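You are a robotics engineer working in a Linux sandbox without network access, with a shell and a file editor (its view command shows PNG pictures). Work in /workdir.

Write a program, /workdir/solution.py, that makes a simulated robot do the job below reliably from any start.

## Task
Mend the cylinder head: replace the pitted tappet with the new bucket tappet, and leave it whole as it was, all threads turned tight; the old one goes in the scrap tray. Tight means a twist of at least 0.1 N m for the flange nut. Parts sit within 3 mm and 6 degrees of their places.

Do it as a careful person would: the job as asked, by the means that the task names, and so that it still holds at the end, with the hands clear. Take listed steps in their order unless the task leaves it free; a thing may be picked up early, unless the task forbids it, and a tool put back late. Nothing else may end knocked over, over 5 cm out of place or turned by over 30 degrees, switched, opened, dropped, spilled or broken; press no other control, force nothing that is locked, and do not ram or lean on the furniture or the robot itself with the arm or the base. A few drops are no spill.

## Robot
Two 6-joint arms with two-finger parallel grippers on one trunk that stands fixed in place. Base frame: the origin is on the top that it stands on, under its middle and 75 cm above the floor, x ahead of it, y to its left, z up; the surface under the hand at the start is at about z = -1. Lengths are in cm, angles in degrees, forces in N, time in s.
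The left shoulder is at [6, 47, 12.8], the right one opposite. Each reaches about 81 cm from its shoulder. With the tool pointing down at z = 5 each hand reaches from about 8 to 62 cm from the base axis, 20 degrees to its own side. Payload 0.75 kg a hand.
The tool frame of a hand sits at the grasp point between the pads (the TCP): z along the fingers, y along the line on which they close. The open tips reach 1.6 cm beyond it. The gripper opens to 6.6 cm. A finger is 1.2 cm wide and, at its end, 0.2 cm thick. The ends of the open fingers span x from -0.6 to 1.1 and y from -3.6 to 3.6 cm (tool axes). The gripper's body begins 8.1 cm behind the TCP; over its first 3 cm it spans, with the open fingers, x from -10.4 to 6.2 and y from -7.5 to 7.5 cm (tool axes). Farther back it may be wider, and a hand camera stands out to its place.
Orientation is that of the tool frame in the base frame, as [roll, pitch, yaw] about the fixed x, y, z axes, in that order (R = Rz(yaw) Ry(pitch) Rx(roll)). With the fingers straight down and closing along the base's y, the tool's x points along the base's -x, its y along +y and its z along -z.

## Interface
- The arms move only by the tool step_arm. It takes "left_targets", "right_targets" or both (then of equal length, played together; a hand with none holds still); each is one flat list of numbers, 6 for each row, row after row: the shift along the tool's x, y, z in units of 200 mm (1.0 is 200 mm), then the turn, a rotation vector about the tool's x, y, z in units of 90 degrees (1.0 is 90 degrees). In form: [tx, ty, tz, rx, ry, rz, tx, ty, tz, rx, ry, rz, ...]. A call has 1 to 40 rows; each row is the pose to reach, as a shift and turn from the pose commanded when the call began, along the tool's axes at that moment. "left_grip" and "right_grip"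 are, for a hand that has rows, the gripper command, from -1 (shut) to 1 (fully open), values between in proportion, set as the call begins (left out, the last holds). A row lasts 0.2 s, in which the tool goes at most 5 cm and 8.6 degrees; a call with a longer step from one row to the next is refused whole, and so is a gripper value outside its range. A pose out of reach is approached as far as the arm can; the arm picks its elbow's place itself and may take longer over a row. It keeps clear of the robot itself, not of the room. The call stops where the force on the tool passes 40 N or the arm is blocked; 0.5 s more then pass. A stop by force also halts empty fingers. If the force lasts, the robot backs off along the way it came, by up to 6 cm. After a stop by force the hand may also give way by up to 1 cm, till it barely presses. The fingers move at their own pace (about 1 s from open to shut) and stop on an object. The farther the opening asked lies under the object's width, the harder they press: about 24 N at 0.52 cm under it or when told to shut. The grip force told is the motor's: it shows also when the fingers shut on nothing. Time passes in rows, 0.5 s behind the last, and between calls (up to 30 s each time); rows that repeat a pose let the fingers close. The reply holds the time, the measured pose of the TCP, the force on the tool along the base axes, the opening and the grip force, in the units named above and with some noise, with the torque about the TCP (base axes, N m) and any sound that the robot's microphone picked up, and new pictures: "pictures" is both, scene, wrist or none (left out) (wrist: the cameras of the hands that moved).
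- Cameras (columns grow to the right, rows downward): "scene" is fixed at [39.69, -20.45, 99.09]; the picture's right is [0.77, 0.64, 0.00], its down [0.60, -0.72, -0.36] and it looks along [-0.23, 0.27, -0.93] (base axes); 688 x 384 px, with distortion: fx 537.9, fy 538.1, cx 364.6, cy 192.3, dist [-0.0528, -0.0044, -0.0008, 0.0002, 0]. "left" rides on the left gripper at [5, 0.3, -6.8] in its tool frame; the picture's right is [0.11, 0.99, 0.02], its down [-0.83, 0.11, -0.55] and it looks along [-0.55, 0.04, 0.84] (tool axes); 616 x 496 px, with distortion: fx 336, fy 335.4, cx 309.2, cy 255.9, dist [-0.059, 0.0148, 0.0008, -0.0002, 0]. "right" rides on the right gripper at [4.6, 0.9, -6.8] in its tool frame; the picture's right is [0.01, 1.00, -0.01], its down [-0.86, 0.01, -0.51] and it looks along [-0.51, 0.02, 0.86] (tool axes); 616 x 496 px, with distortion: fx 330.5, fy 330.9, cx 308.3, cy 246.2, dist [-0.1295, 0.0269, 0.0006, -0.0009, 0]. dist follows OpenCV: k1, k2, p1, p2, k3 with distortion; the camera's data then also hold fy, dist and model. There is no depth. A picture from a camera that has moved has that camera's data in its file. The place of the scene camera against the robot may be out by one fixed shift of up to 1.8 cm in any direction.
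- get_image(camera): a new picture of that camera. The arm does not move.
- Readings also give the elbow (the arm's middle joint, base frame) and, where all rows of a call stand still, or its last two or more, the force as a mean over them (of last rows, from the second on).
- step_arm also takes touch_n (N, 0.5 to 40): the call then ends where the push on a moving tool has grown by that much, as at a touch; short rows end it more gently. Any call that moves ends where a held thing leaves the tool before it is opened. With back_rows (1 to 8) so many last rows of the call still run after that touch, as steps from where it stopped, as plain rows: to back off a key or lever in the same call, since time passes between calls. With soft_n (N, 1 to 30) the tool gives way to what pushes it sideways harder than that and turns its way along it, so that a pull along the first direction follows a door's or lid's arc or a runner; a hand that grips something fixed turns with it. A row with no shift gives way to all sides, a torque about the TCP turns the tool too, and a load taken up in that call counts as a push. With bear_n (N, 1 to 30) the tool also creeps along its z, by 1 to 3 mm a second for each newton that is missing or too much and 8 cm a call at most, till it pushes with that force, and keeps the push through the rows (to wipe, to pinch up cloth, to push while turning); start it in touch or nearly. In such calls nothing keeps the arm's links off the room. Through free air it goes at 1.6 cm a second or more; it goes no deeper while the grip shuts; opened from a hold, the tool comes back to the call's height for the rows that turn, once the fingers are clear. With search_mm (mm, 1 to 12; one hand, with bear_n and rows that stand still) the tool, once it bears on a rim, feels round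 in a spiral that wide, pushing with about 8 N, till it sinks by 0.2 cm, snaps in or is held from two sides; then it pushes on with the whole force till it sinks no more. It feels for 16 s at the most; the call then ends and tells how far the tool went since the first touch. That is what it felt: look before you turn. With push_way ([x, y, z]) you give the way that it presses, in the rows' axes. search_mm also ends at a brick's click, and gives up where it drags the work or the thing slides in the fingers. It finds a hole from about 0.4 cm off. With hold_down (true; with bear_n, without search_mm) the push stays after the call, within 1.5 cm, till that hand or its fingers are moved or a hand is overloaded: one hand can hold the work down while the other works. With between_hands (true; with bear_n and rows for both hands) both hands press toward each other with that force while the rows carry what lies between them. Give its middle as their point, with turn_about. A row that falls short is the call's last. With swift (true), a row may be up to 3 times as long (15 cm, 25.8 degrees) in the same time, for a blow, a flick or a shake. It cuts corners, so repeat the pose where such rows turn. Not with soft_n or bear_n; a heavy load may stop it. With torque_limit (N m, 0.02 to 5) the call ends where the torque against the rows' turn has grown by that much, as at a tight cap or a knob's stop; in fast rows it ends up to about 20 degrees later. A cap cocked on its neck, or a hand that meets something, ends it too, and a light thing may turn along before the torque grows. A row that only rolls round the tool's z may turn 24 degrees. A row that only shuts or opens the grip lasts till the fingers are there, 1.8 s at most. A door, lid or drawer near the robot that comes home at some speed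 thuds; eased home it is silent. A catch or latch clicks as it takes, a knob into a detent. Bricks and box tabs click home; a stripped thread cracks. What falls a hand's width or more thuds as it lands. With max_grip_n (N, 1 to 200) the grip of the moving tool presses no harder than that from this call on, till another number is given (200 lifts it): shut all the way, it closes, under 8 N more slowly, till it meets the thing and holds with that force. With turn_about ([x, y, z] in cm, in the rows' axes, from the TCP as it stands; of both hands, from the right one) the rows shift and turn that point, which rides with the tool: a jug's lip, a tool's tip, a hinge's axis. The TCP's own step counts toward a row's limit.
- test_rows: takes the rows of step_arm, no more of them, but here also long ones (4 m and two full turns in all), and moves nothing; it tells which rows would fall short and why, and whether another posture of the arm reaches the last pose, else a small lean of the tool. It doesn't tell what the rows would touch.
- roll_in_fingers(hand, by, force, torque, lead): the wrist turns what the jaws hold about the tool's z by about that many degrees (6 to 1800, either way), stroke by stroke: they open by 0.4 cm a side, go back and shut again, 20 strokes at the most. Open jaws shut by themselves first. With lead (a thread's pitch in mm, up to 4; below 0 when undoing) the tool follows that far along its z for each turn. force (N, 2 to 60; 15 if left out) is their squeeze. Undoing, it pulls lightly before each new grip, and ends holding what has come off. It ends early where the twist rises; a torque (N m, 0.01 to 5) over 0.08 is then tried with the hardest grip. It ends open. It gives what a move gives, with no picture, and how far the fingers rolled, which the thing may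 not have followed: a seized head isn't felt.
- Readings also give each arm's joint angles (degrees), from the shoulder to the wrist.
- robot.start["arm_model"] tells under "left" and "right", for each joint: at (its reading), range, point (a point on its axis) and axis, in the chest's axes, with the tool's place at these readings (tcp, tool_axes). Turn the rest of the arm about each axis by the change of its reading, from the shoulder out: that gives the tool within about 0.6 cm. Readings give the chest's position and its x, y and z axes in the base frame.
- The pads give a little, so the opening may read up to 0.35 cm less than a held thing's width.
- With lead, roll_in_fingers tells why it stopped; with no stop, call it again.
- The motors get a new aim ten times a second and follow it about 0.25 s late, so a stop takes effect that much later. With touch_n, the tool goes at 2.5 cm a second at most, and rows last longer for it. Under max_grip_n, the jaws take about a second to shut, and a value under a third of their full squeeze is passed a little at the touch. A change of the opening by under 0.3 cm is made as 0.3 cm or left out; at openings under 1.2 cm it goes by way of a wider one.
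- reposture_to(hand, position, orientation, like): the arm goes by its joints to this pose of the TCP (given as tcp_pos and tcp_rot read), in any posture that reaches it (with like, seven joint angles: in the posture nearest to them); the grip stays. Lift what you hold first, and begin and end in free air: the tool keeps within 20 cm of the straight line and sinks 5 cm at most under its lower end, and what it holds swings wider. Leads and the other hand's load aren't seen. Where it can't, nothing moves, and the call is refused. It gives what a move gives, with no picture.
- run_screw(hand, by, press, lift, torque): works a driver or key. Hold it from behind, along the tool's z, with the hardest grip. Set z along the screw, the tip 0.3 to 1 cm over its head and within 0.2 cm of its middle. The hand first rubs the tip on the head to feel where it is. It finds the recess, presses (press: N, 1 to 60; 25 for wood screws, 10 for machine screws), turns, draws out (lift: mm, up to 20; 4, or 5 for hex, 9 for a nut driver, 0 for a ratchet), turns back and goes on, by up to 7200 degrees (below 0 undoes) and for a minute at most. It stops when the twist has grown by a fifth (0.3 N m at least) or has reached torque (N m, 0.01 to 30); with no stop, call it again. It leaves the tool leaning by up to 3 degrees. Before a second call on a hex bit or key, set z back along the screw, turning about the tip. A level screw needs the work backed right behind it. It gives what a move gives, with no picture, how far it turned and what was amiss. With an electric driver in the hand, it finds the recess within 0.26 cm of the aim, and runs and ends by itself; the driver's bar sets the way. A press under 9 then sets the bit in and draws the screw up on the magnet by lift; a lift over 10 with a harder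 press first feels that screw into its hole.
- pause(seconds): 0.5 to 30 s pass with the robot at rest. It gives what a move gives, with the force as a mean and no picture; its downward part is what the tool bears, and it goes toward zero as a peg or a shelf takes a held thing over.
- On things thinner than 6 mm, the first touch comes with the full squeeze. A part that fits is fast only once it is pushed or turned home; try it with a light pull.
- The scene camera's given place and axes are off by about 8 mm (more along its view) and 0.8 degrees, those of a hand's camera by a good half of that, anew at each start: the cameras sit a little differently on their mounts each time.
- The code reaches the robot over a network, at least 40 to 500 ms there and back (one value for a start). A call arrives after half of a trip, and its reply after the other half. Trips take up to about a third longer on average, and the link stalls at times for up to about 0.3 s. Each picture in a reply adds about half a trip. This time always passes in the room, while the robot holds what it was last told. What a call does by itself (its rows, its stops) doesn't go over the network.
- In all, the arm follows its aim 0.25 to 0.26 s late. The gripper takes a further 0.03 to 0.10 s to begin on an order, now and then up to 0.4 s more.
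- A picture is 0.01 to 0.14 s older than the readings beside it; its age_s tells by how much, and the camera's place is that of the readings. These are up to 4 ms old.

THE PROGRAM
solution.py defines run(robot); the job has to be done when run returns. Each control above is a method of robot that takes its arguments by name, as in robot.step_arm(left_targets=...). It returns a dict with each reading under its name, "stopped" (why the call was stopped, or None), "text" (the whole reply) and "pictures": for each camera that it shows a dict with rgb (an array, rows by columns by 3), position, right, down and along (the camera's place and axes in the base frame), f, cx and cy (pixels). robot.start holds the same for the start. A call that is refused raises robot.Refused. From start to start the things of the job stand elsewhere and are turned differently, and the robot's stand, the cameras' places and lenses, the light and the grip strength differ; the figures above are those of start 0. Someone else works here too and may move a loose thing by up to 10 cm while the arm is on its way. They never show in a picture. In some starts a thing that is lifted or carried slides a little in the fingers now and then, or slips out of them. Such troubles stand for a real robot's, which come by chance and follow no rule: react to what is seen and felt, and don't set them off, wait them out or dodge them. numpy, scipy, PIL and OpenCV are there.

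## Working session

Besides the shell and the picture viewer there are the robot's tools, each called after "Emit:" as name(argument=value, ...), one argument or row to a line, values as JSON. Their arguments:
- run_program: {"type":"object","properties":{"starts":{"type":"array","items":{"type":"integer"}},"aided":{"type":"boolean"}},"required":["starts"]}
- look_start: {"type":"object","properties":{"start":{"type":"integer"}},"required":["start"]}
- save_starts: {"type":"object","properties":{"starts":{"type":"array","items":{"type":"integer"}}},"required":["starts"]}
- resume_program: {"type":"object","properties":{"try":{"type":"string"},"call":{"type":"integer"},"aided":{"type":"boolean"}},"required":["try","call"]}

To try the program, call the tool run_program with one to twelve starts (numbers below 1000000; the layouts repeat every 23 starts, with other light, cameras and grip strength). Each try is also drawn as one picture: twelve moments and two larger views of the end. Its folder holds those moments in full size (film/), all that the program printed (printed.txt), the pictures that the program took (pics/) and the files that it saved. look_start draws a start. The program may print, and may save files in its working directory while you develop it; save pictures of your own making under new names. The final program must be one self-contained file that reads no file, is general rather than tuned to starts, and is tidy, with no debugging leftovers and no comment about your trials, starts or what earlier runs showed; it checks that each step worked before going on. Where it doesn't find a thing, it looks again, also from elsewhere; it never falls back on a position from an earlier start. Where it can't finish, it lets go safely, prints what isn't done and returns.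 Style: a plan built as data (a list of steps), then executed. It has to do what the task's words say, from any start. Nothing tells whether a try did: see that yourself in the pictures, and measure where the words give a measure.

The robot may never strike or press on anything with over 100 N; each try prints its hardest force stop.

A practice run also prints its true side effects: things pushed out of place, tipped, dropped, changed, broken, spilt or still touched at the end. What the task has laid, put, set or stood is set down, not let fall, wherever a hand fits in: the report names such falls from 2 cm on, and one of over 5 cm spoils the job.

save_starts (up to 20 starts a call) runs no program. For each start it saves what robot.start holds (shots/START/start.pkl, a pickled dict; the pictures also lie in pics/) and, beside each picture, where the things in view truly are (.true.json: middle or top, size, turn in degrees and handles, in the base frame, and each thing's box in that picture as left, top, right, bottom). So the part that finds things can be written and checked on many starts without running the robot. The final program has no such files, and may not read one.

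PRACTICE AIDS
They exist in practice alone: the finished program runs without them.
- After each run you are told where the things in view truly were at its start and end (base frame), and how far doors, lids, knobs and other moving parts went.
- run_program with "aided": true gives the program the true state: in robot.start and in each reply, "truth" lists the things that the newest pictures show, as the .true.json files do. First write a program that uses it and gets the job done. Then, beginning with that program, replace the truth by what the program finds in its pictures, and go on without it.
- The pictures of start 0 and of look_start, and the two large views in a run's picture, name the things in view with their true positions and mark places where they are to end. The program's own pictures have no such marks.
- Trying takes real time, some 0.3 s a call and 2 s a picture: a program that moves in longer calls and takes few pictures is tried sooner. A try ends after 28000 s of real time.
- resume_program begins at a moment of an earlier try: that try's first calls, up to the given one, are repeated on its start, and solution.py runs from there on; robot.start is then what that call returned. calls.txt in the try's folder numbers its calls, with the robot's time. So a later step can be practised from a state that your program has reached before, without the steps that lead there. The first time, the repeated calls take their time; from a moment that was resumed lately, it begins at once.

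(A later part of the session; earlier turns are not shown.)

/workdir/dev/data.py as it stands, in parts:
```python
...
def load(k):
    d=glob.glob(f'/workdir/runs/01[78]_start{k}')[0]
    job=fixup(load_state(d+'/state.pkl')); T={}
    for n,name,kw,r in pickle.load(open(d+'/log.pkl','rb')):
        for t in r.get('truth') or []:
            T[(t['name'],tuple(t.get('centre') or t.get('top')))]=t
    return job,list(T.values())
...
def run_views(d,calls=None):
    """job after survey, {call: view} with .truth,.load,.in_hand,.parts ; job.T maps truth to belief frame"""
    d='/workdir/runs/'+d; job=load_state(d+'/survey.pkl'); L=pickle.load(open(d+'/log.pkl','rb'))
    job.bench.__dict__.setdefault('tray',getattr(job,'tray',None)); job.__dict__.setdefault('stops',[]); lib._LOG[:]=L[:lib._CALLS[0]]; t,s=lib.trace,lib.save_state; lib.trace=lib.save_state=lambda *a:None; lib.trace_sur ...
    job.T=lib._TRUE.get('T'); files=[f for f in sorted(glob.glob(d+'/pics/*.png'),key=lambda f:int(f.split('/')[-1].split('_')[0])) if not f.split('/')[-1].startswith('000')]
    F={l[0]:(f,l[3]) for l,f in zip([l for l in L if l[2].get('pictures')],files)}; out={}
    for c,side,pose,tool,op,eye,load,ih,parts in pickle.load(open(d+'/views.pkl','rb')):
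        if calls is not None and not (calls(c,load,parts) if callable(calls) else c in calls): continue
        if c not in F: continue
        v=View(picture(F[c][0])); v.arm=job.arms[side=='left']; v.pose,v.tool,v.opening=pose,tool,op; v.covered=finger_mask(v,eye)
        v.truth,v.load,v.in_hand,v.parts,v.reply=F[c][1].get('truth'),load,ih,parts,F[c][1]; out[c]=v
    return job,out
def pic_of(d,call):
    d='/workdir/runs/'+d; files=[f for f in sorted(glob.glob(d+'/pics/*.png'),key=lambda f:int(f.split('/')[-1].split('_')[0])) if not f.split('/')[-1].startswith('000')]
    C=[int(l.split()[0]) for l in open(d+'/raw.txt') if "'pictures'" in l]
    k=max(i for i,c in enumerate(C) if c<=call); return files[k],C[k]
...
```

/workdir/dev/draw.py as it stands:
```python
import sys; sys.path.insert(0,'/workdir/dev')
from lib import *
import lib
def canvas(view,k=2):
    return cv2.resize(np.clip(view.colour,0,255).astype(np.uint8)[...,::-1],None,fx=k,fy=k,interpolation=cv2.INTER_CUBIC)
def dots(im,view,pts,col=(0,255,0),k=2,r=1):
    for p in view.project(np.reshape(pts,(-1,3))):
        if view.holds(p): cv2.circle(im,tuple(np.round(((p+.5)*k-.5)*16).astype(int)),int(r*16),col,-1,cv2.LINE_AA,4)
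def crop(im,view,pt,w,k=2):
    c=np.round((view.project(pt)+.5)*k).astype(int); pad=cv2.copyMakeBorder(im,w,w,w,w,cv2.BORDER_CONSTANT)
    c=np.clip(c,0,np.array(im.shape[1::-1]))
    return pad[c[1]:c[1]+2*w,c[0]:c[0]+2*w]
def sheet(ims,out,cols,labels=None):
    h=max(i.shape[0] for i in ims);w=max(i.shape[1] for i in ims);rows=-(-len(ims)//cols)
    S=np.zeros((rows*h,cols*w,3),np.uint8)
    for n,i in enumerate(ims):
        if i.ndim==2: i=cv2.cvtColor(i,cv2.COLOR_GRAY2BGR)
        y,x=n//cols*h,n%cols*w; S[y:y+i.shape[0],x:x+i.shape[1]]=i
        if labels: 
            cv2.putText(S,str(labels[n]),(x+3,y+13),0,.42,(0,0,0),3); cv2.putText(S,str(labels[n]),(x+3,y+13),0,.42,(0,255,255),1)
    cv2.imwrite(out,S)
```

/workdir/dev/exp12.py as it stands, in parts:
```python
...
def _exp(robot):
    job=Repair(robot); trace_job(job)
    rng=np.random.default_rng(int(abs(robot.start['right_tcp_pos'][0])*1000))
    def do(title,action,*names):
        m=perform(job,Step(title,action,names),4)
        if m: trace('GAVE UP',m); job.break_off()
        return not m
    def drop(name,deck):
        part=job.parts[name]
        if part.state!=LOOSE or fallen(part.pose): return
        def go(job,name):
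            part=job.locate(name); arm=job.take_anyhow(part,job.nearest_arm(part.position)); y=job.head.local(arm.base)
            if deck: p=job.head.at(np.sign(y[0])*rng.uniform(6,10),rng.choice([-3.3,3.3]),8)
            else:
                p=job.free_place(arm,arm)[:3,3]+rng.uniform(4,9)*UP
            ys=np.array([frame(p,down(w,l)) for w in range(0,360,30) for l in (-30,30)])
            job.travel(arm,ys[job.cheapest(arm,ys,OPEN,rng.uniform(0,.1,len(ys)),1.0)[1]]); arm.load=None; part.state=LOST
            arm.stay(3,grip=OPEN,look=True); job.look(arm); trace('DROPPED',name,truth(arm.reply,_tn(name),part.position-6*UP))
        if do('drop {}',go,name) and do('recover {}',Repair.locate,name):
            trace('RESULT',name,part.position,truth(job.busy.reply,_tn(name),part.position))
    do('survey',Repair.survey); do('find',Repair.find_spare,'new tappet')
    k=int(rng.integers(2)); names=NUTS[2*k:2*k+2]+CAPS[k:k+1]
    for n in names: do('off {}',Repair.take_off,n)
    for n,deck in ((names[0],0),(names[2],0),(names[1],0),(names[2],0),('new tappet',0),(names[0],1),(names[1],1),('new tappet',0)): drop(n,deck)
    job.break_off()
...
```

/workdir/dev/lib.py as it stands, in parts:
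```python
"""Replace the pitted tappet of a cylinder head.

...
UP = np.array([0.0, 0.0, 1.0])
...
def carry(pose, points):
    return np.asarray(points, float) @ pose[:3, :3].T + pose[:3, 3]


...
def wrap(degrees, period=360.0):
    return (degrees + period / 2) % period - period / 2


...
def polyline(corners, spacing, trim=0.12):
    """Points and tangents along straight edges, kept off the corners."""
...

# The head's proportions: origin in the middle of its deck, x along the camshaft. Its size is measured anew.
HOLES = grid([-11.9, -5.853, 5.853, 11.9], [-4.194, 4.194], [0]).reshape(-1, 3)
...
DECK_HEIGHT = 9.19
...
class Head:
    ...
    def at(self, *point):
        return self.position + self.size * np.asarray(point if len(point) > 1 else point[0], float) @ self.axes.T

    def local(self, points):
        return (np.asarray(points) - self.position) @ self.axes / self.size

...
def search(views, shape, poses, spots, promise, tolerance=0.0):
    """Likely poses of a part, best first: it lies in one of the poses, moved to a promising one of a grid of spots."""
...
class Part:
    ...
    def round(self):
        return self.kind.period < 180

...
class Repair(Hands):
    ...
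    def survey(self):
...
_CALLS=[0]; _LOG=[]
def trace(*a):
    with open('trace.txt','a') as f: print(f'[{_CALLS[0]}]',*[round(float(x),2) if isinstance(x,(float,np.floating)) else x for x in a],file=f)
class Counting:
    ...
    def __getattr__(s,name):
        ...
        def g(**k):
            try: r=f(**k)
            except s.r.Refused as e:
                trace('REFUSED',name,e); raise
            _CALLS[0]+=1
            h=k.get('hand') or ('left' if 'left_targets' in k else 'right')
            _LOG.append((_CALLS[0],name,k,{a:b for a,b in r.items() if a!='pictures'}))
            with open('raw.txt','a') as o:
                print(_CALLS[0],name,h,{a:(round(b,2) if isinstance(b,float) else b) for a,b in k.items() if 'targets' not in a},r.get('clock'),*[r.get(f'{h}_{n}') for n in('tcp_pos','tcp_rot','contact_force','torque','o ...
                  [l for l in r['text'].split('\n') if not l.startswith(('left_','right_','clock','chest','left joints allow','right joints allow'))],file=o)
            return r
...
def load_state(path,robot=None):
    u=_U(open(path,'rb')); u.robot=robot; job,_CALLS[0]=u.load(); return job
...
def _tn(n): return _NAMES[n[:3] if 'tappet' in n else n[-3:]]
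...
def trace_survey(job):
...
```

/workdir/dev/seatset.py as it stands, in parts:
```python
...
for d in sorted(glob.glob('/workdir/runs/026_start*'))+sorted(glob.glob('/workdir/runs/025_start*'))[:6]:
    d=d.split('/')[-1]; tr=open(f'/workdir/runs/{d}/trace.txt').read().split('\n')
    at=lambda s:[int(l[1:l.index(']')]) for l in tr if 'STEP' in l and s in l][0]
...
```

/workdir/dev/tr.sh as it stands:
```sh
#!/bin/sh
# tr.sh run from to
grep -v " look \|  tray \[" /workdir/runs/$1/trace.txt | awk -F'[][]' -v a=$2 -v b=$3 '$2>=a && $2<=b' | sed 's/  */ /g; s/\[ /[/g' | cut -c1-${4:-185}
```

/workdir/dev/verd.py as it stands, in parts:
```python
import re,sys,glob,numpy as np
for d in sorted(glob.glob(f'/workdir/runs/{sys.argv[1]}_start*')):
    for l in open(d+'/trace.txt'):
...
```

```bash
cd /workdir/dev && cat > drops.py <<'EOF'
# where did slipped parts come to rest, and was the step then done?
from data import *
import re
for d in sorted(glob.glob(f'/workdir/runs/{sys.argv[1]}_start*')):
    tr=[(int(l[1:l.index(']')]),l) for l in open(d+'/trace.txt') if l.startswith('[') and l[1].isdigit()]
    job=load_state(d+'/survey.pkl'); L=pickle.load(open(d+'/log.pkl','rb')); h=job.head
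    lib._LOG[:]=L[:lib._CALLS[0]]; lib.trace=lib.save_state=lambda *a:None; lib._TRUE.clear(); lib.trace_survey(job); T=lib._TRUE.get('T',np.eye(4))
    for i,(c,l) in enumerate(tr):
        if ' STEP ' in l: step=l.split('STEP')[1]
        if 'slipped' not in l or 'GAVE' in l: continue
        n=re.search('the (.*) slipped',l).group(1); m=L[c-1]; side='left' if 'left_targets' in m[2] else 'right'; p=np.array(m[3][side+'_tcp_pos']); rest=None
        old=[tuple(t['centre']) for m in L[:c-4] for t in m[3].get('truth') or [] if t['name']==lib._tn(n)]; old=np.array(list(set(old)) or [(99,99,99)])
        for m in L[c:c+8]:
            for t in m[3].get('truth') or []:
                if t['name']==lib._tn(n) and rest is None and (n in('camshaft','pitted tappet') or norm(old-t['centre'],axis=1).min()>.25): rest=t
        k=0; out='ok'
        for c2,l2 in tr[i+1:]:
            k+='TROUBLE' in l2
            if 'GAVE UP' in l2: out='FAIL '+l2.strip()[-28:]; break
            if ' STEP ' in l2 and l2.split('STEP')[1]!=step: break
        print(d[-2:],c,n.replace('bearing ',''),'rest',rest and (*h.local(carry(T,rest['centre'])).round(1),'tilt',rest.get('tilt'),'yaw',round(wrap(rest['yaw']-h.yaw))),out,k,c2-c)
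EOF
python3 drops.py 027 | sed "s/[(),']//g"
```

```text
46 279 first cap rest -4.2 -0.1 7.5 tilt 0 yaw 1 ok 0 14
46 317 camshaft rest -2.4 -14.1 -7.6 tilt 124 yaw 0 ok 0 7
46 354 new tappet rest 16.0 -18.1 -7.7 tilt 90 yaw -144 ok 0 45
46 441 first cap rest None FAIL ap is no longer where it was 3 50
47 149 second nut rest None FAIL the second nut was not found 5 215
47 560 pitted tappet rest 10.2 0.0 0.9 tilt 51 yaw -11 FAIL et is no longer where it was 5 68
48 313 fourth nut rest None ok 0 5
48 329 first cap rest None ok 0 17
48 369 camshaft rest -0.6 0.2 3.1 tilt 114 yaw 0 FAIL e the camshaft was not found 5 130
49 252 first cap rest -4.4 -0.0 7.3 tilt 0 yaw 1 ok 0 14
49 274 second cap rest 4.2 -0.1 7.4 tilt 1 yaw 0 ok 0 12
49 356 camshaft rest 36.7 31.6 -7.4 tilt 7 yaw -45 ok 0 28
49 422 second cap rest 31.3 21.5 -8.4 tilt 0 yaw 5 ok 0 26
49 487 camshaft rest -1.5 -0.0 2.7 tilt 3 yaw 0 ok 0 16
49 537 first cap rest 33.8 17.2 -8.4 tilt 90 yaw -28 ok 0 34
49 579 second cap rest 9.8 -15.2 -8.4 tilt 0 yaw -88 ok 1 52
49 589 second cap rest 8.3 -10.3 -8.4 tilt 90 yaw -72 ok 0 42
50 86 first nut rest 8.4 -18.9 -8.6 tilt 0 yaw -133 ok 0 4
50 268 first cap rest 1.7 2.7 3.0 tilt 119 yaw -106 FAIL earing cap lies out of reach 5 100
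51 76 first nut rest None FAIL does not get where it should 5 199
51 526 second cap rest 11.4 11.6 -8.4 tilt 180 yaw -102 ok 0 47
51 639 camshaft rest 38.1 21.4 -7.4 tilt 2 yaw -61 ok 0 28
51 676 first cap rest -20.0 -11.1 -8.4 tilt 0 yaw 10 ok 0 20
51 728 first cap rest None ok 0 13
51 750 second cap rest 11.5 11.9 -8.4 tilt 90 yaw -134 ok 0 17
51 778 camshaft rest -1.5 0.2 2.5 tilt 124 yaw 0 ok 0 16
51 808 camshaft rest 44.5 30.3 -7.7 tilt 125 yaw -64 ok 0 35
51 853 first cap rest None ok 0 21
53 75 first nut rest -8.6 -5.5 1.6 tilt 0 yaw 30 ok 1 87
53 346 first cap rest -16.6 9.9 -8.3 tilt 0 yaw 147 ok 0 4
53 360 second cap rest 4.2 -0.1 7.9 tilt 1 yaw 1 ok 0 13
53 406 pitted tappet rest 6.7 0.3 0.8 tilt 31 yaw 1 ok 0 22
53 547 new tappet rest 9.0 2.5 1.5 tilt 90 yaw 37 FAIL an a row can; nothing moved 4 175
53 752 camshaft rest -26.1 6.0 -7.4 tilt 7 yaw 90 FAIL t slipped out of the fingers 0 0
54 130 second nut rest -7.0 18.5 -8.5 tilt 100 yaw 142 ok 1 39
54 213 third nut rest 16.8 11.1 -8.6 tilt 0 yaw 41 ok 0 4
54 288 second cap rest 5.1 -0.0 5.4 tilt 61 yaw -1 FAIL ap is no longer where it was 5 85
54 388 camshaft rest -1.5 0.0 2.7 tilt 2 yaw -1 ok 0 15
54 417 pitted tappet rest 7.1 0.0 0.9 tilt 137 yaw 33 FAIL  pitted tappet was not found 5 234
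54 664 new tappet rest None FAIL the new tappet was not found 5 204
55 152 second nut rest -4.2 -4.4 0.7 tilt 180 yaw 64 ok 0 32
55 326 second cap rest 4.3 0.0 7.4 tilt 0 yaw 0 ok 0 12
55 373 new tappet rest 33.0 -5.6 -7.8 tilt 90 yaw 114 FAIL does not get where it should 5 87
55 472 camshaft rest 42.4 20.3 -7.3 tilt 7 yaw -31 ok 0 22
55 539 first cap rest None ok 0 14
55 561 second cap rest 37.6 20.3 -2.9 tilt 1 yaw 0 ok 0 12
55 586 camshaft rest -1.6 0.0 2.7 tilt 3 yaw 0 ok 0 16
55 613 camshaft rest -3.1 14.6 -7.4 tilt 126 yaw -22 ok 0 34
55 656 first cap rest 30.3 24.3 -8.4 tilt 0 yaw -1 ok 0 23
55 686 second cap rest 37.8 20.5 -6.2 tilt 0 yaw 0 ok 0 22
56 145 second nut rest 18.0 -12.3 -8.6 tilt 0 yaw 89 FAIL the second nut was not found 5 255
56 445 third nut rest 7.6 2.3 0.7 tilt 0 yaw 20 FAIL  third nut lies out of reach 5 107
56 608 first cap rest None ok 0 13
56 643 camshaft rest -1.5 -0.0 2.7 tilt 0 yaw -1 ok 0 17
56 672 pitted tappet rest 20.7 13.4 -7.8 tilt 90 yaw 137 ok 0 18
56 699 new tappet rest -10.4 0.1 0.9 tilt 117 yaw 141 FAIL et is no longer where it was 5 59
```

```bash
cd /workdir && sh dev/tr.sh 027_start53 405 429 165 | grep -v route; echo; sh dev/tr.sh 027_start46 440 470 165 | grep -v "candidate\|route"; grep -B3 REFUSED runs/027_start53/trace.txt | head -5 | cut -c1-250
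```

```text
[406] TROUBLE the pitted tappet slipped out of the fingers
[406] STEP draw the pitted tappet out of its seat
[407] seated pitted tappet home [0.06 -0.04 1.03] tilt 1.0 ERR [0.3 0.05 -0.23] ttilt 31 score 0.31
[408] candidate pitted tappet 0.26 [12.77 4.71 8.48] 0.0
[409] recognise pitted tappet home [0.02 0.1 1.35] tilt 0.0 ERR [0.33 -0.13 -0.32] ttilt 31 scores [(0, 0.58), (90, 0.36), (90, 0.36)]
[410] verdict pitted tappet home [0.22 -0.02 1.39] tilt 0.0 ERR [-0. 0.37 -0.49] ttilt 31 scores [(0, 8, 0.47), (90, -15, 0.32), (90, -18, 0.3)]
[411] candidate pitted tappet 0.32 [19.27 8.01 -0.29] 90.0
[411] candidate pitted tappet 0.31 [21.67 -10.29 -0.29] 90.0
[411] candidate pitted tappet 0.18 [12.97 4.71 8.48] 0.0
[412] recognise pitted tappet at [19.53 9.13 1.05] tilt 90.0 ERR [10.79 -1.84 4.07] ttilt 31 scores [(0, 0.33), (90, 0.56), (90, 0.56)]
[413] verdict pitted tappet at [19.31 9.31 1.1 ] tilt 90.0 ERR [10.82 0.73 4.08] ttilt 31 scores [(0, -13, 0.33), (90, 8, 0.44), (90, 8, 0.44)]
[415] recognise pitted tappet at [21.47 -9.59 1.07] tilt 90.0 ERR [-11.15 -14.15 4.72] ttilt 31 scores [(0, 0.27), (90, 0.64), (90, 0.64)]
[417] verdict pitted tappet at [21.54 -9.56 1.05] tilt 90.0 ERR [11.56 14.11 3.86] ttilt 31 scores [(0, -21, 0.26), (90, 6, 0.47), (90, 3, 0.46)]
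[420] candidate pitted tappet 0.15 [17.07 2.87 8.48] 90.0
[420] candidate pitted tappet 0.14 [20.07 7.97 -0.29] 90.0
[420] candidate pitted tappet 0.11 [12.87 4.67 8.48] 90.0
[421] recognise pitted tappet home [-2.81 -2.64 0.38] tilt 90.0 ERR [-3.06 -3.64 -1.79] ttilt 31 scores [(0, 0.21), (90, 0.43), (90, 0.44)]
[422] verdict pitted tappet home [-2.25 -2.15 0.39] tilt 90.0 ERR [2.52 3.19 -1.82] ttilt 31 scores [(0, -36, 0.2), (90, -30, 0.25), (90, -26, 0.27)]
[423] recognise pitted tappet at [19.48 7.74 1.09] tilt 90.0 ERR [8.46 -3.2 6.51] ttilt 31 scores [(0, 0.31), (90, 0.43), (90, 0.45)]
[424] verdict pitted tappet at [19.47 7.85 1.13] tilt 90.0 ERR [10.26 -0.79 4.3 ] ttilt 31 scores [(0, -17, 0.31), (90, -14, 0.33), (90, -10, 0.35)]
[425] candidate pitted tappet 0.21 [12.27 5.78 8.48] 0.0
[425] candidate pitted tappet 0.15 [5.97 6.08 -0.29] 90.0
[425] candidate pitted tappet 0.09 [9.27 3.68 8.48] 90.0
[426] recognise pitted tappet home [0.11 -0.15 1.4 ] tilt 0.0 ERR [0.54 -0.16 -0.37] ttilt 31 scores [(0, 0.56), (90, 0.33), (90, 0.37)]
[427] verdict pitted tappet home [0.25 -0.02 1.44] tilt 0.0 ERR [0.01 0.37 -0.56] ttilt 31 scores [(0, 8, 0.45), (90, -11, 0.35), (90, -11, 0.35)]
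[428] recognise pitted tappet at [5.86 7.51 1.08] tilt 90.0 ERR [4.13 -6.09 8.09] ttilt 31 scores [(0, 0.43), (90, 0.72), (90, 0.72)]
[428] verdict pitted tappet at [5.86 7.51 1.08] tilt 90.0 ERR [4.13 -6.09 8.09] ttilt 31 scores [(0, 4, 0.43), (90, 46, 0.72), (90, 46, 0.72)]
[428] STEP put the pitted tappet in the scrap tray
[428] fetch pitted tappet left cost 10.12 yaw 6.12 lean 100.0
[428] TROUBLE the pitted tappet lies out of reach
[428] STEP put the pitted tappet in the scrap tray
[429] candidate pitted tappet 0.27 [5.56 7.34 -0.29] 90.0
[429] candidate pitted tappet 0.23 [7.96 -10.36 -0.29] 90.0
[429] candidate pitted tappet 0.22 [5.86 5.84 -0.29] 90.0

[441] TROUBLE the first bearing cap slipped out of the fingers
[441] STEP put the first bearing cap back
[443] recognise first bearing cap at [25.6 -33.96 -0.38] tilt 90.0 ERR [0.42 -27.96 0.39] -18 ttilt 0 scores [(0, 0.39), (0, 0.59), (90, 0.62), (90, 0.71), (180, 0.2
[444] verdict first bearing cap at [25.58 -33.42 -0.42] tilt 90.0 ERR [-8.47 26.27 3.7 ] -18 ttilt 0 scores [(0, -1, 0.4), (0, 16, 0.47), (90, 19, 0.49), (90, 48, 0.
[444] fetch first bearing cap right cost 0.13 yaw 74.05 lean 57.0
[445] sight first bearing cap at [25.64 -33.96 -0.48] tilt 90.0 ERR [-2.2 -27.89 -1.19] -19 ttilt 0 score 0.7 moved [0.06 -0.54 -0.06]
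[446] sight first bearing cap at [25.62 -34.01 -0.64] tilt 90.0 ERR [-2.31 -27.88 -1.15] -18 ttilt 0 score 0.78 moved [-0.02 -0.05 -0.16]
[456] hold first bearing cap at [25.66 -33.99 -0.23] tilt 89.7 ERR [-2.09 -27.91 -1.36] -18 ttilt 0 score 0.75 slid [0.2 -0.12 -0.37] [-0.14 -0.29 -0.04]
[457] free_place first bearing cap [15.78 -24.76 0.73] 132.91 tilt 22.62 room 3.7 cost 0.1
[458] hold first bearing cap at [16.29 -25.19 4.97] tilt 14.9 ERR [5.09 -15.83 -9.7 ] 41 ttilt 0 score 0.34 slid [1.05 0.02 0.66] [-0.16 -7.85 -0.32]
[458] free_place first bearing cap [25.93 -18.68 0.73] 102.87 tilt 22.62 room 2.37 cost 0.23
[459] hold first bearing cap at [25.85 -19.2 4.9 ] tilt 28.7 ERR [-5.75 -29.12 -2.49] 11 ttilt 0 score 0.69 slid [0.59 -0.02 1.14] [0.05 6.07 -0.17]
[459] free_place first bearing cap [25.91 -46.6 0.72] 102.81 tilt 28.69 room 3.32 cost 0.26
[460] hold first bearing cap at [25.79 -46.61 5.77] tilt 27.7 ERR [15.36 -23.25 -18.55] 10 ttilt 0 score 0.7 slid [-0. -0. 0.] [-0.2 0.08 -0.09]
[460] free_place first bearing cap [25.88 -53.39 0.73] -107.26 tilt 28.77 room 3.33 cost 0.26
[462] hold first bearing cap at [25.89 -53. 5.93] tilt 28.6 ERR [-15.48 33.88 3.16] 160 ttilt 0 score 0.69 slid [0.01 0.01 -0.01] [0.16 -0. 0.05]
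[462] free_place first bearing cap [30.13 -28.61 0.73] 72.28 tilt 28.77 room 3.11 cost 0.34
[464] hold first bearing cap at [30.16 -29.24 5.61] tilt 29.1 ERR [-11.12 -30.61 0.61] -20 ttilt 0 score 0.69 slid [0.01 -0. -0. ] [-0.03 0.04 -0.01]
[466] press [0.04 -0.03 -0.49] [2. 2.8 8.8] None
[467] press [0.17 -0.16 -0.44] [6.9 0. 4.6] None
[468] press [-0.03 -0.16 -0.66] [-2.9 -1.6 6.8] None
[469] press [0.05 -0.14 -0.45] [4.6 -1.6 5.4] None
[470] press [0.01 -0.15 -0.32] [-15.7 -5.7 15.7] None
[721]   press [ 0.3  -0.38  0.81] [ 0.4 -3.4  0.8] stopped in row 11 (left hand): the force on the tool passed its limit at 40 N (the readings are from after the stop); the commanded pose is now the measured one
[722]   searched [ 0.03 -0.31  1.25] None
[722]   route left [12.75  5.3  17.94] -82.49 cost 0.09 top 26.28 17
[722] REFUSED step_arm row 1 steps farther than a row can; nothing moved
--
```

```bash
cd /workdir/dev && cat > multi.py <<'EOF'
# multi.py RUN start:call ... -> view/a.png (plain pictures)
from data import *
ims=[];lab=[]
for a in sys.argv[2:]:
    s,c=a.split(':'); f,c=pic_of(f'{sys.argv[1]}_start{s}',int(c)); im=cv2.imread(f)
    ims.append(cv2.resize(im,None,fx=.75,fy=.75,interpolation=cv2.INTER_AREA) if len(sys.argv)>6 else im); lab.append(f'{s}:{c}')
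sheet(ims,'/workdir/view/a.png',2 if len(ims)<=4 else 3,lab)
EOF
python3 multi.py 027 53:428 46:443 53:407 47:561 48:370 50:269 54:289 56:700 54:418
```

```text
(no output)
```

View /workdir/view/a.png

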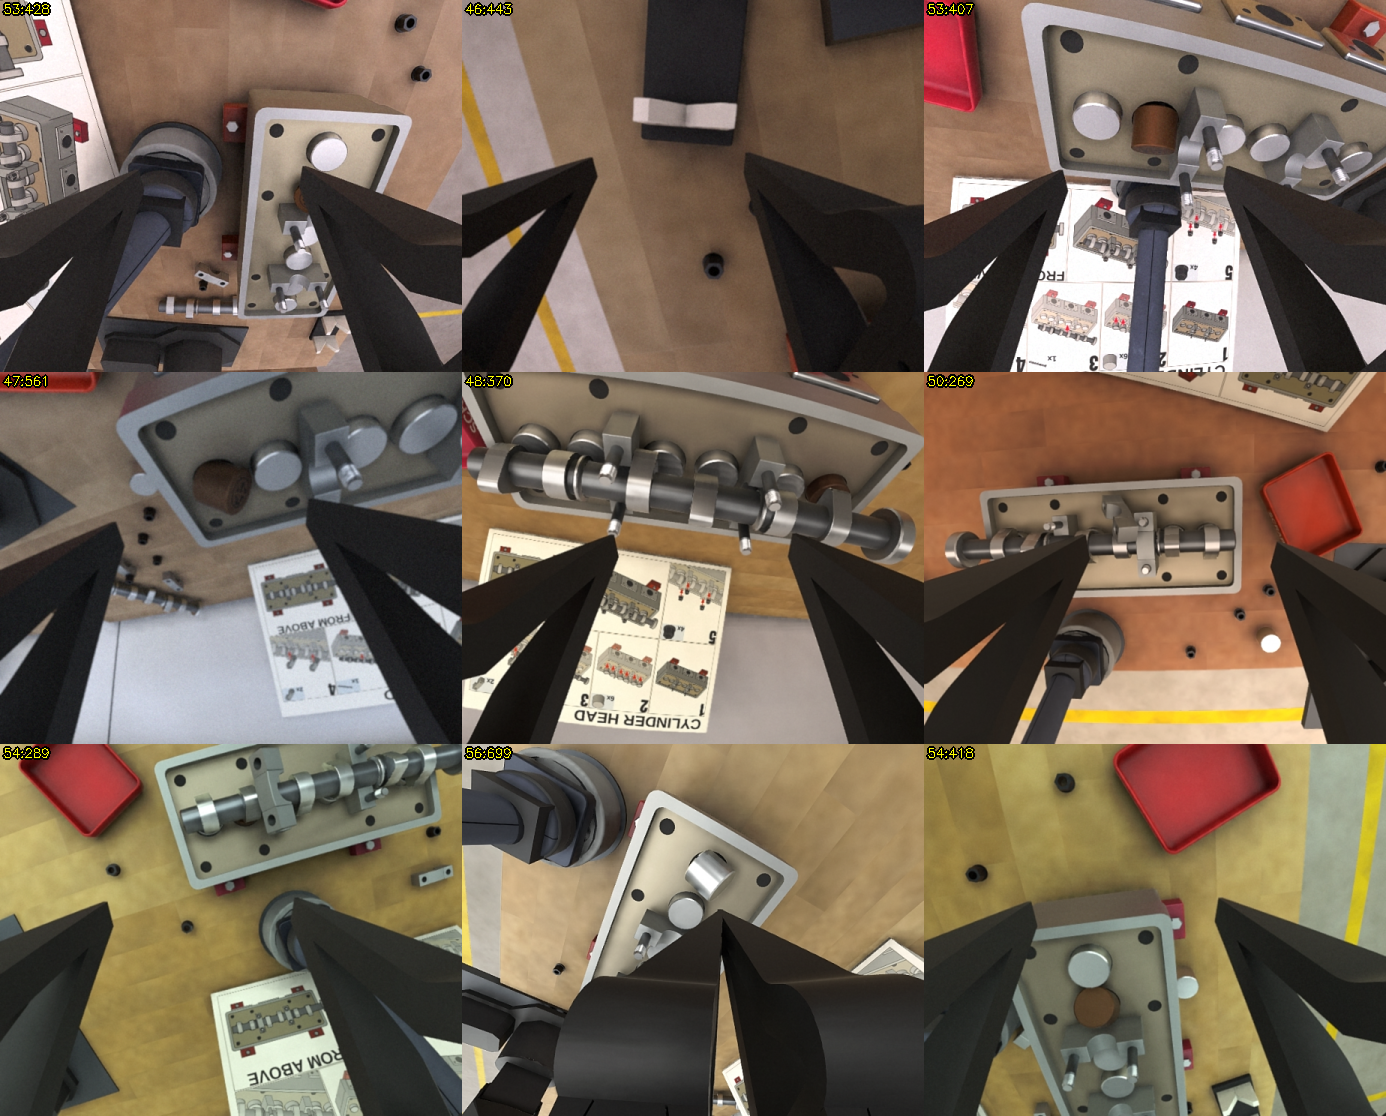

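```bash
cd /workdir && for a in "47 149 151" "56 145 147" "51 76 79" "56 445 452" "55 373 384" "53 75 77"; do set -- $a; echo "-- $1"; sh dev/tr.sh 027_start$1 $2 $3 150 | grep -v "STEP\|route"; done; cd dev; python3 multi.py 027 47:150 56:146 51:77 51:78 56:448 55:375
```

```text
-- 47
[149] TROUBLE the second nut slipped out of the fingers
[150] candidate second nut 0.24 [21.35 -16.63 0.04] 180.0
[150] candidate second nut 0.19 [23.45 3.17 0.04] 180.0
[150] candidate second nut 0.1 [15.35 -16.33 9.24] 96.0
-- 56
[145] TROUBLE the second nut slipped out of the fingers
[146] candidate second nut 0.24 [23.03 -15.49 -0.31] 180.0
[146] candidate second nut 0.17 [22.13 4.31 -0.31] 96.0
[146] candidate second nut 0.16 [17.33 -12.79 8.77] 96.0
-- 51
[76] TROUBLE the first nut slipped out of the fingers
[77] candidate first nut 0.17 [23.27 5.35 0.04] 96.0
[77] candidate first nut 0.15 [30.77 14.65 0.04] 96.0
[77] candidate first nut 0.13 [32.57 15.25 0.04] 96.0
[79] recognise first nut at [21.98 4.8 0.81] tilt 96.0 ERR [4.33 -4.03 13.32] 21 ttilt 0 scores [(0, 0.25), (0, 0.26), (96, 0.3), (96, 0.41), (180, 0.
-- 56
[445] TROUBLE the third nut slipped out of the fingers
[446] candidate third nut 0.22 [17.65 -13.49 8.77] 0.0
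[446] candidate third nut 0.18 [21.85 -23.09 -0.31] 96.0
[446] candidate third nut 0.17 [22.75 -14.99 -0.31] 0.0
[447] recognise third nut home [3.38 4.29 -5.61] tilt 180.0 ERR [-0.14 0.08 0.11] -24 ttilt 0 scores [(0, 0.75), (0, 0.79), (96, 0.35), (96, 0.27), (1
[448] verdict third nut home [3.33 4.41 -4.3 ] tilt 0.0 ERR [0.03 0.02 0.03] 0 ttilt 0 scores [(0, 76, 0.75), (0, 79, 0.76), (96, -7, 0.36), (96, -22,
[448] fetch third nut right cost 18.28 yaw -155.41 lean 16.0
[448] TROUBLE the third nut lies out of reach
[449] candidate third nut 0.43 [17.83 -13.64 8.77] 180.0
[449] candidate third nut 0.24 [17.23 -21.14 -0.31] 96.0
[449] candidate third nut 0.21 [20.83 -21.74 -0.31] 96.0
[450] recognise third nut home [3.4 4.33 -5.56] tilt 180.0 ERR [-0.11 0.07 0.07] 9 ttilt 0 scores [(0, 0.66), (0, 0.77), (96, 0.29), (96, 0.28), (180,
[451] verdict third nut home [3.37 4.4 -4.3 ] tilt 0.0 ERR [0.07 0.02 0.02] 0 ttilt 0 scores [(0, 60, 0.68), (0, 72, 0.73), (96, -11, 0.34), (96, -20,
[451] fetch third nut right cost 19.03 yaw -155.41 lean 16.0
[451] TROUBLE the third nut lies out of reach
[452] candidate third nut 0.25 [23.52 -13.99 -0.31] 96.0
[452] candidate third nut 0.23 [20.52 -21.49 -0.31] 96.0
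[452] candidate third nut 0.15 [13.92 -21.49 -0.31] 96.0
-- 55
[373] TROUBLE the new tappet slipped out of the fingers
[374] candidate new tappet 0.15 [8.43 -14.98 -0.12] 90.0
[374] candidate new tappet 0.09 [12.03 -37.18 -0.12] 90.0
[375] recognise new tappet home [10.97 -5.79 -8.68] tilt 90.0 ERR [7.04 1.37 6.13] ttilt 0 scores [(0, 0.32), (90, 0.57), (90, 0.55)]
[375] verdict new tappet home [10.95 -5.79 -8.7 ] tilt 90.0 ERR [7.02 1.39 6.15] ttilt 0 scores [(0, -14, 0.32), (90, 18, 0.57), (90, 18, 0.56)]
[375] fetch new tappet right cost 60.55 yaw 5.58 lean 90.0
[375] TROUBLE the new tappet lies out of reach
[376] candidate new tappet 0.34 [8.2 -15.05 -0.12] 90.0
[376] candidate new tappet 0.16 [6.4 3.55 -0.12] 90.0
[376] candidate new tappet 0.04 [13.6 -32.15 -0.12] 90.0
[377] recognise new tappet at [8.19 -14.15 1.31] tilt 90.0 ERR [8.42 0.6 5.8 ] ttilt 0 scores [(0, 0.3), (90, 0.47), (90, 0.45)]
[378] verdict new tappet at [8.3 -14.56 1.31] tilt 90.0 ERR [7.71 4.72 4.61] ttilt 0 scores [(0, -22, 0.27), (90, -8, 0.35), (90, -13, 0.34)]
[380] recognise new tappet at [6.49 3.94 1.28] tilt 90.0 ERR [3.86 -1.89 9.23] ttilt 0 scores [(0, 0.42), (90, 0.73), (90, 0.73)]
[380] verdict new tappet at [6.49 3.94 1.27] tilt 90.0 ERR [3.86 -1.89 9.24] ttilt 0 scores [(0, -2, 0.39), (90, 48, 0.72), (90, 48, 0.73)]
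[380] fetch new tappet left cost 11.52 yaw 6.12 lean 80.0
[380] TROUBLE the new tappet lies out of reach
[381] candidate new tappet 0.26 [6.45 3.81 -0.12] 90.0
[381] candidate new tappet 0.01 [18.45 1.71 8.9 ] 90.0
[382] recognise new tappet at [6.49 3.95 1.28] tilt 90.0 ERR [3.84 -1.82 9.24] ttilt 0 scores [(0, 0.31), (90, 0.7), (90, 0.7)]
[382] verdict new tappet at [6.49 3.95 1.28] tilt 90.0 ERR [3.84 -1.82 9.25] ttilt 0 scores [(0, -11, 0.32), (90, 41, 0.7), (90, 48, 0.7)]
[382] fetch new tappet left cost 11.55 yaw 5.96 lean 80.0
[382] TROUBLE the new tappet lies out of reach
[383] candidate new tappet 0.06 [18.46 1.72 8.9 ] 90.0
[383] candidate new tappet 0.05 [13.66 6.22 8.9 ] 90.0
[384] recognise new tappet home [-2.76 3.19 1.46] tilt 0.0 ERR [-1.23 -3.51 -1.74] ttilt 0 scores [(0, 0.22), (90, 0.21), (90, 0.21)]
-- 53
[75] TROUBLE the first nut slipped out of the fingers
[76] candidate first nut 0.06 [21.69 -9.69 -0.29] 0.0
[77] recognise first nut at [20.62 -8.7 0.45] tilt 96.0 ERR [4.44 -0.42 8.51] -8 ttilt 0 scores [(0, 0.3), (0, 0.3), (96, 0.37), (96, 0.34), (180, 0.3
```

View /workdir/view/a.png

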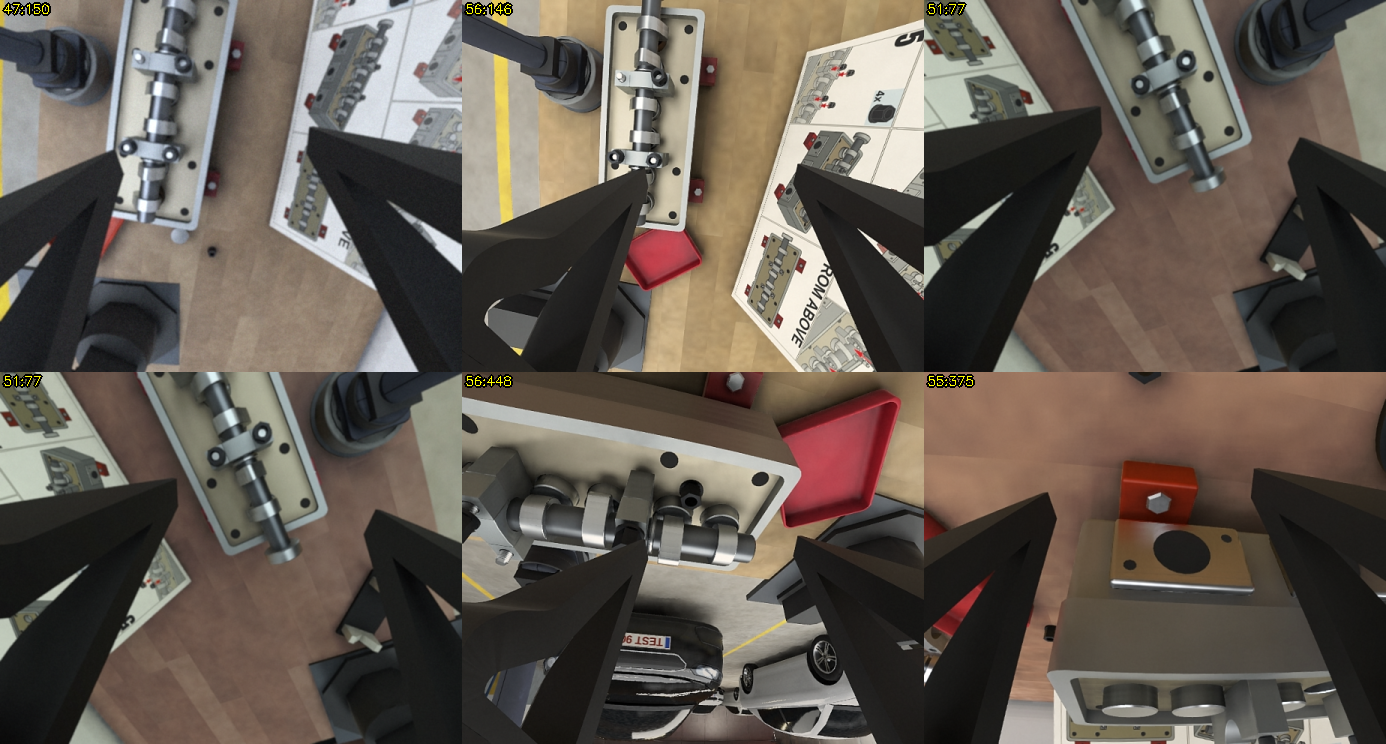

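```bash
cd /workdir/dev && cat > feet.py <<'EOF'
from data import *
ims=[];lab=[]
for d,c in(('027_start55',375),('027_start53',428),('027_start56',146),('027_start50',269),('027_start54',418),('027_start55',380)):
    job,V=run_views(d,[c]); v=V[c]; h=job.head; im=canvas(v,1)
    for x,y in product((-9.3,9.3),(-7.35,7.35)):
        C=np.array([[1,1,0],[-1,1,0],[-1,-1,0],[1,-1,0],[1,1,0]])*[1.55,1.3,0]+[x,y,-DECK_HEIGHT]
        dots(im,v,h.at(polyline(C+1.6*UP,.3,0)[0]),(0,255,0),1,.8); dots(im,v,h.at(C),(255,255,0),1,1.2)
    ims.append(cv2.resize(im,None,fx=.75,fy=.75,interpolation=cv2.INTER_AREA)); lab.append(d)
sheet(ims,'/workdir/view/a.png',3,lab)
EOF
python3 feet.py
```

```text
(no output)
```

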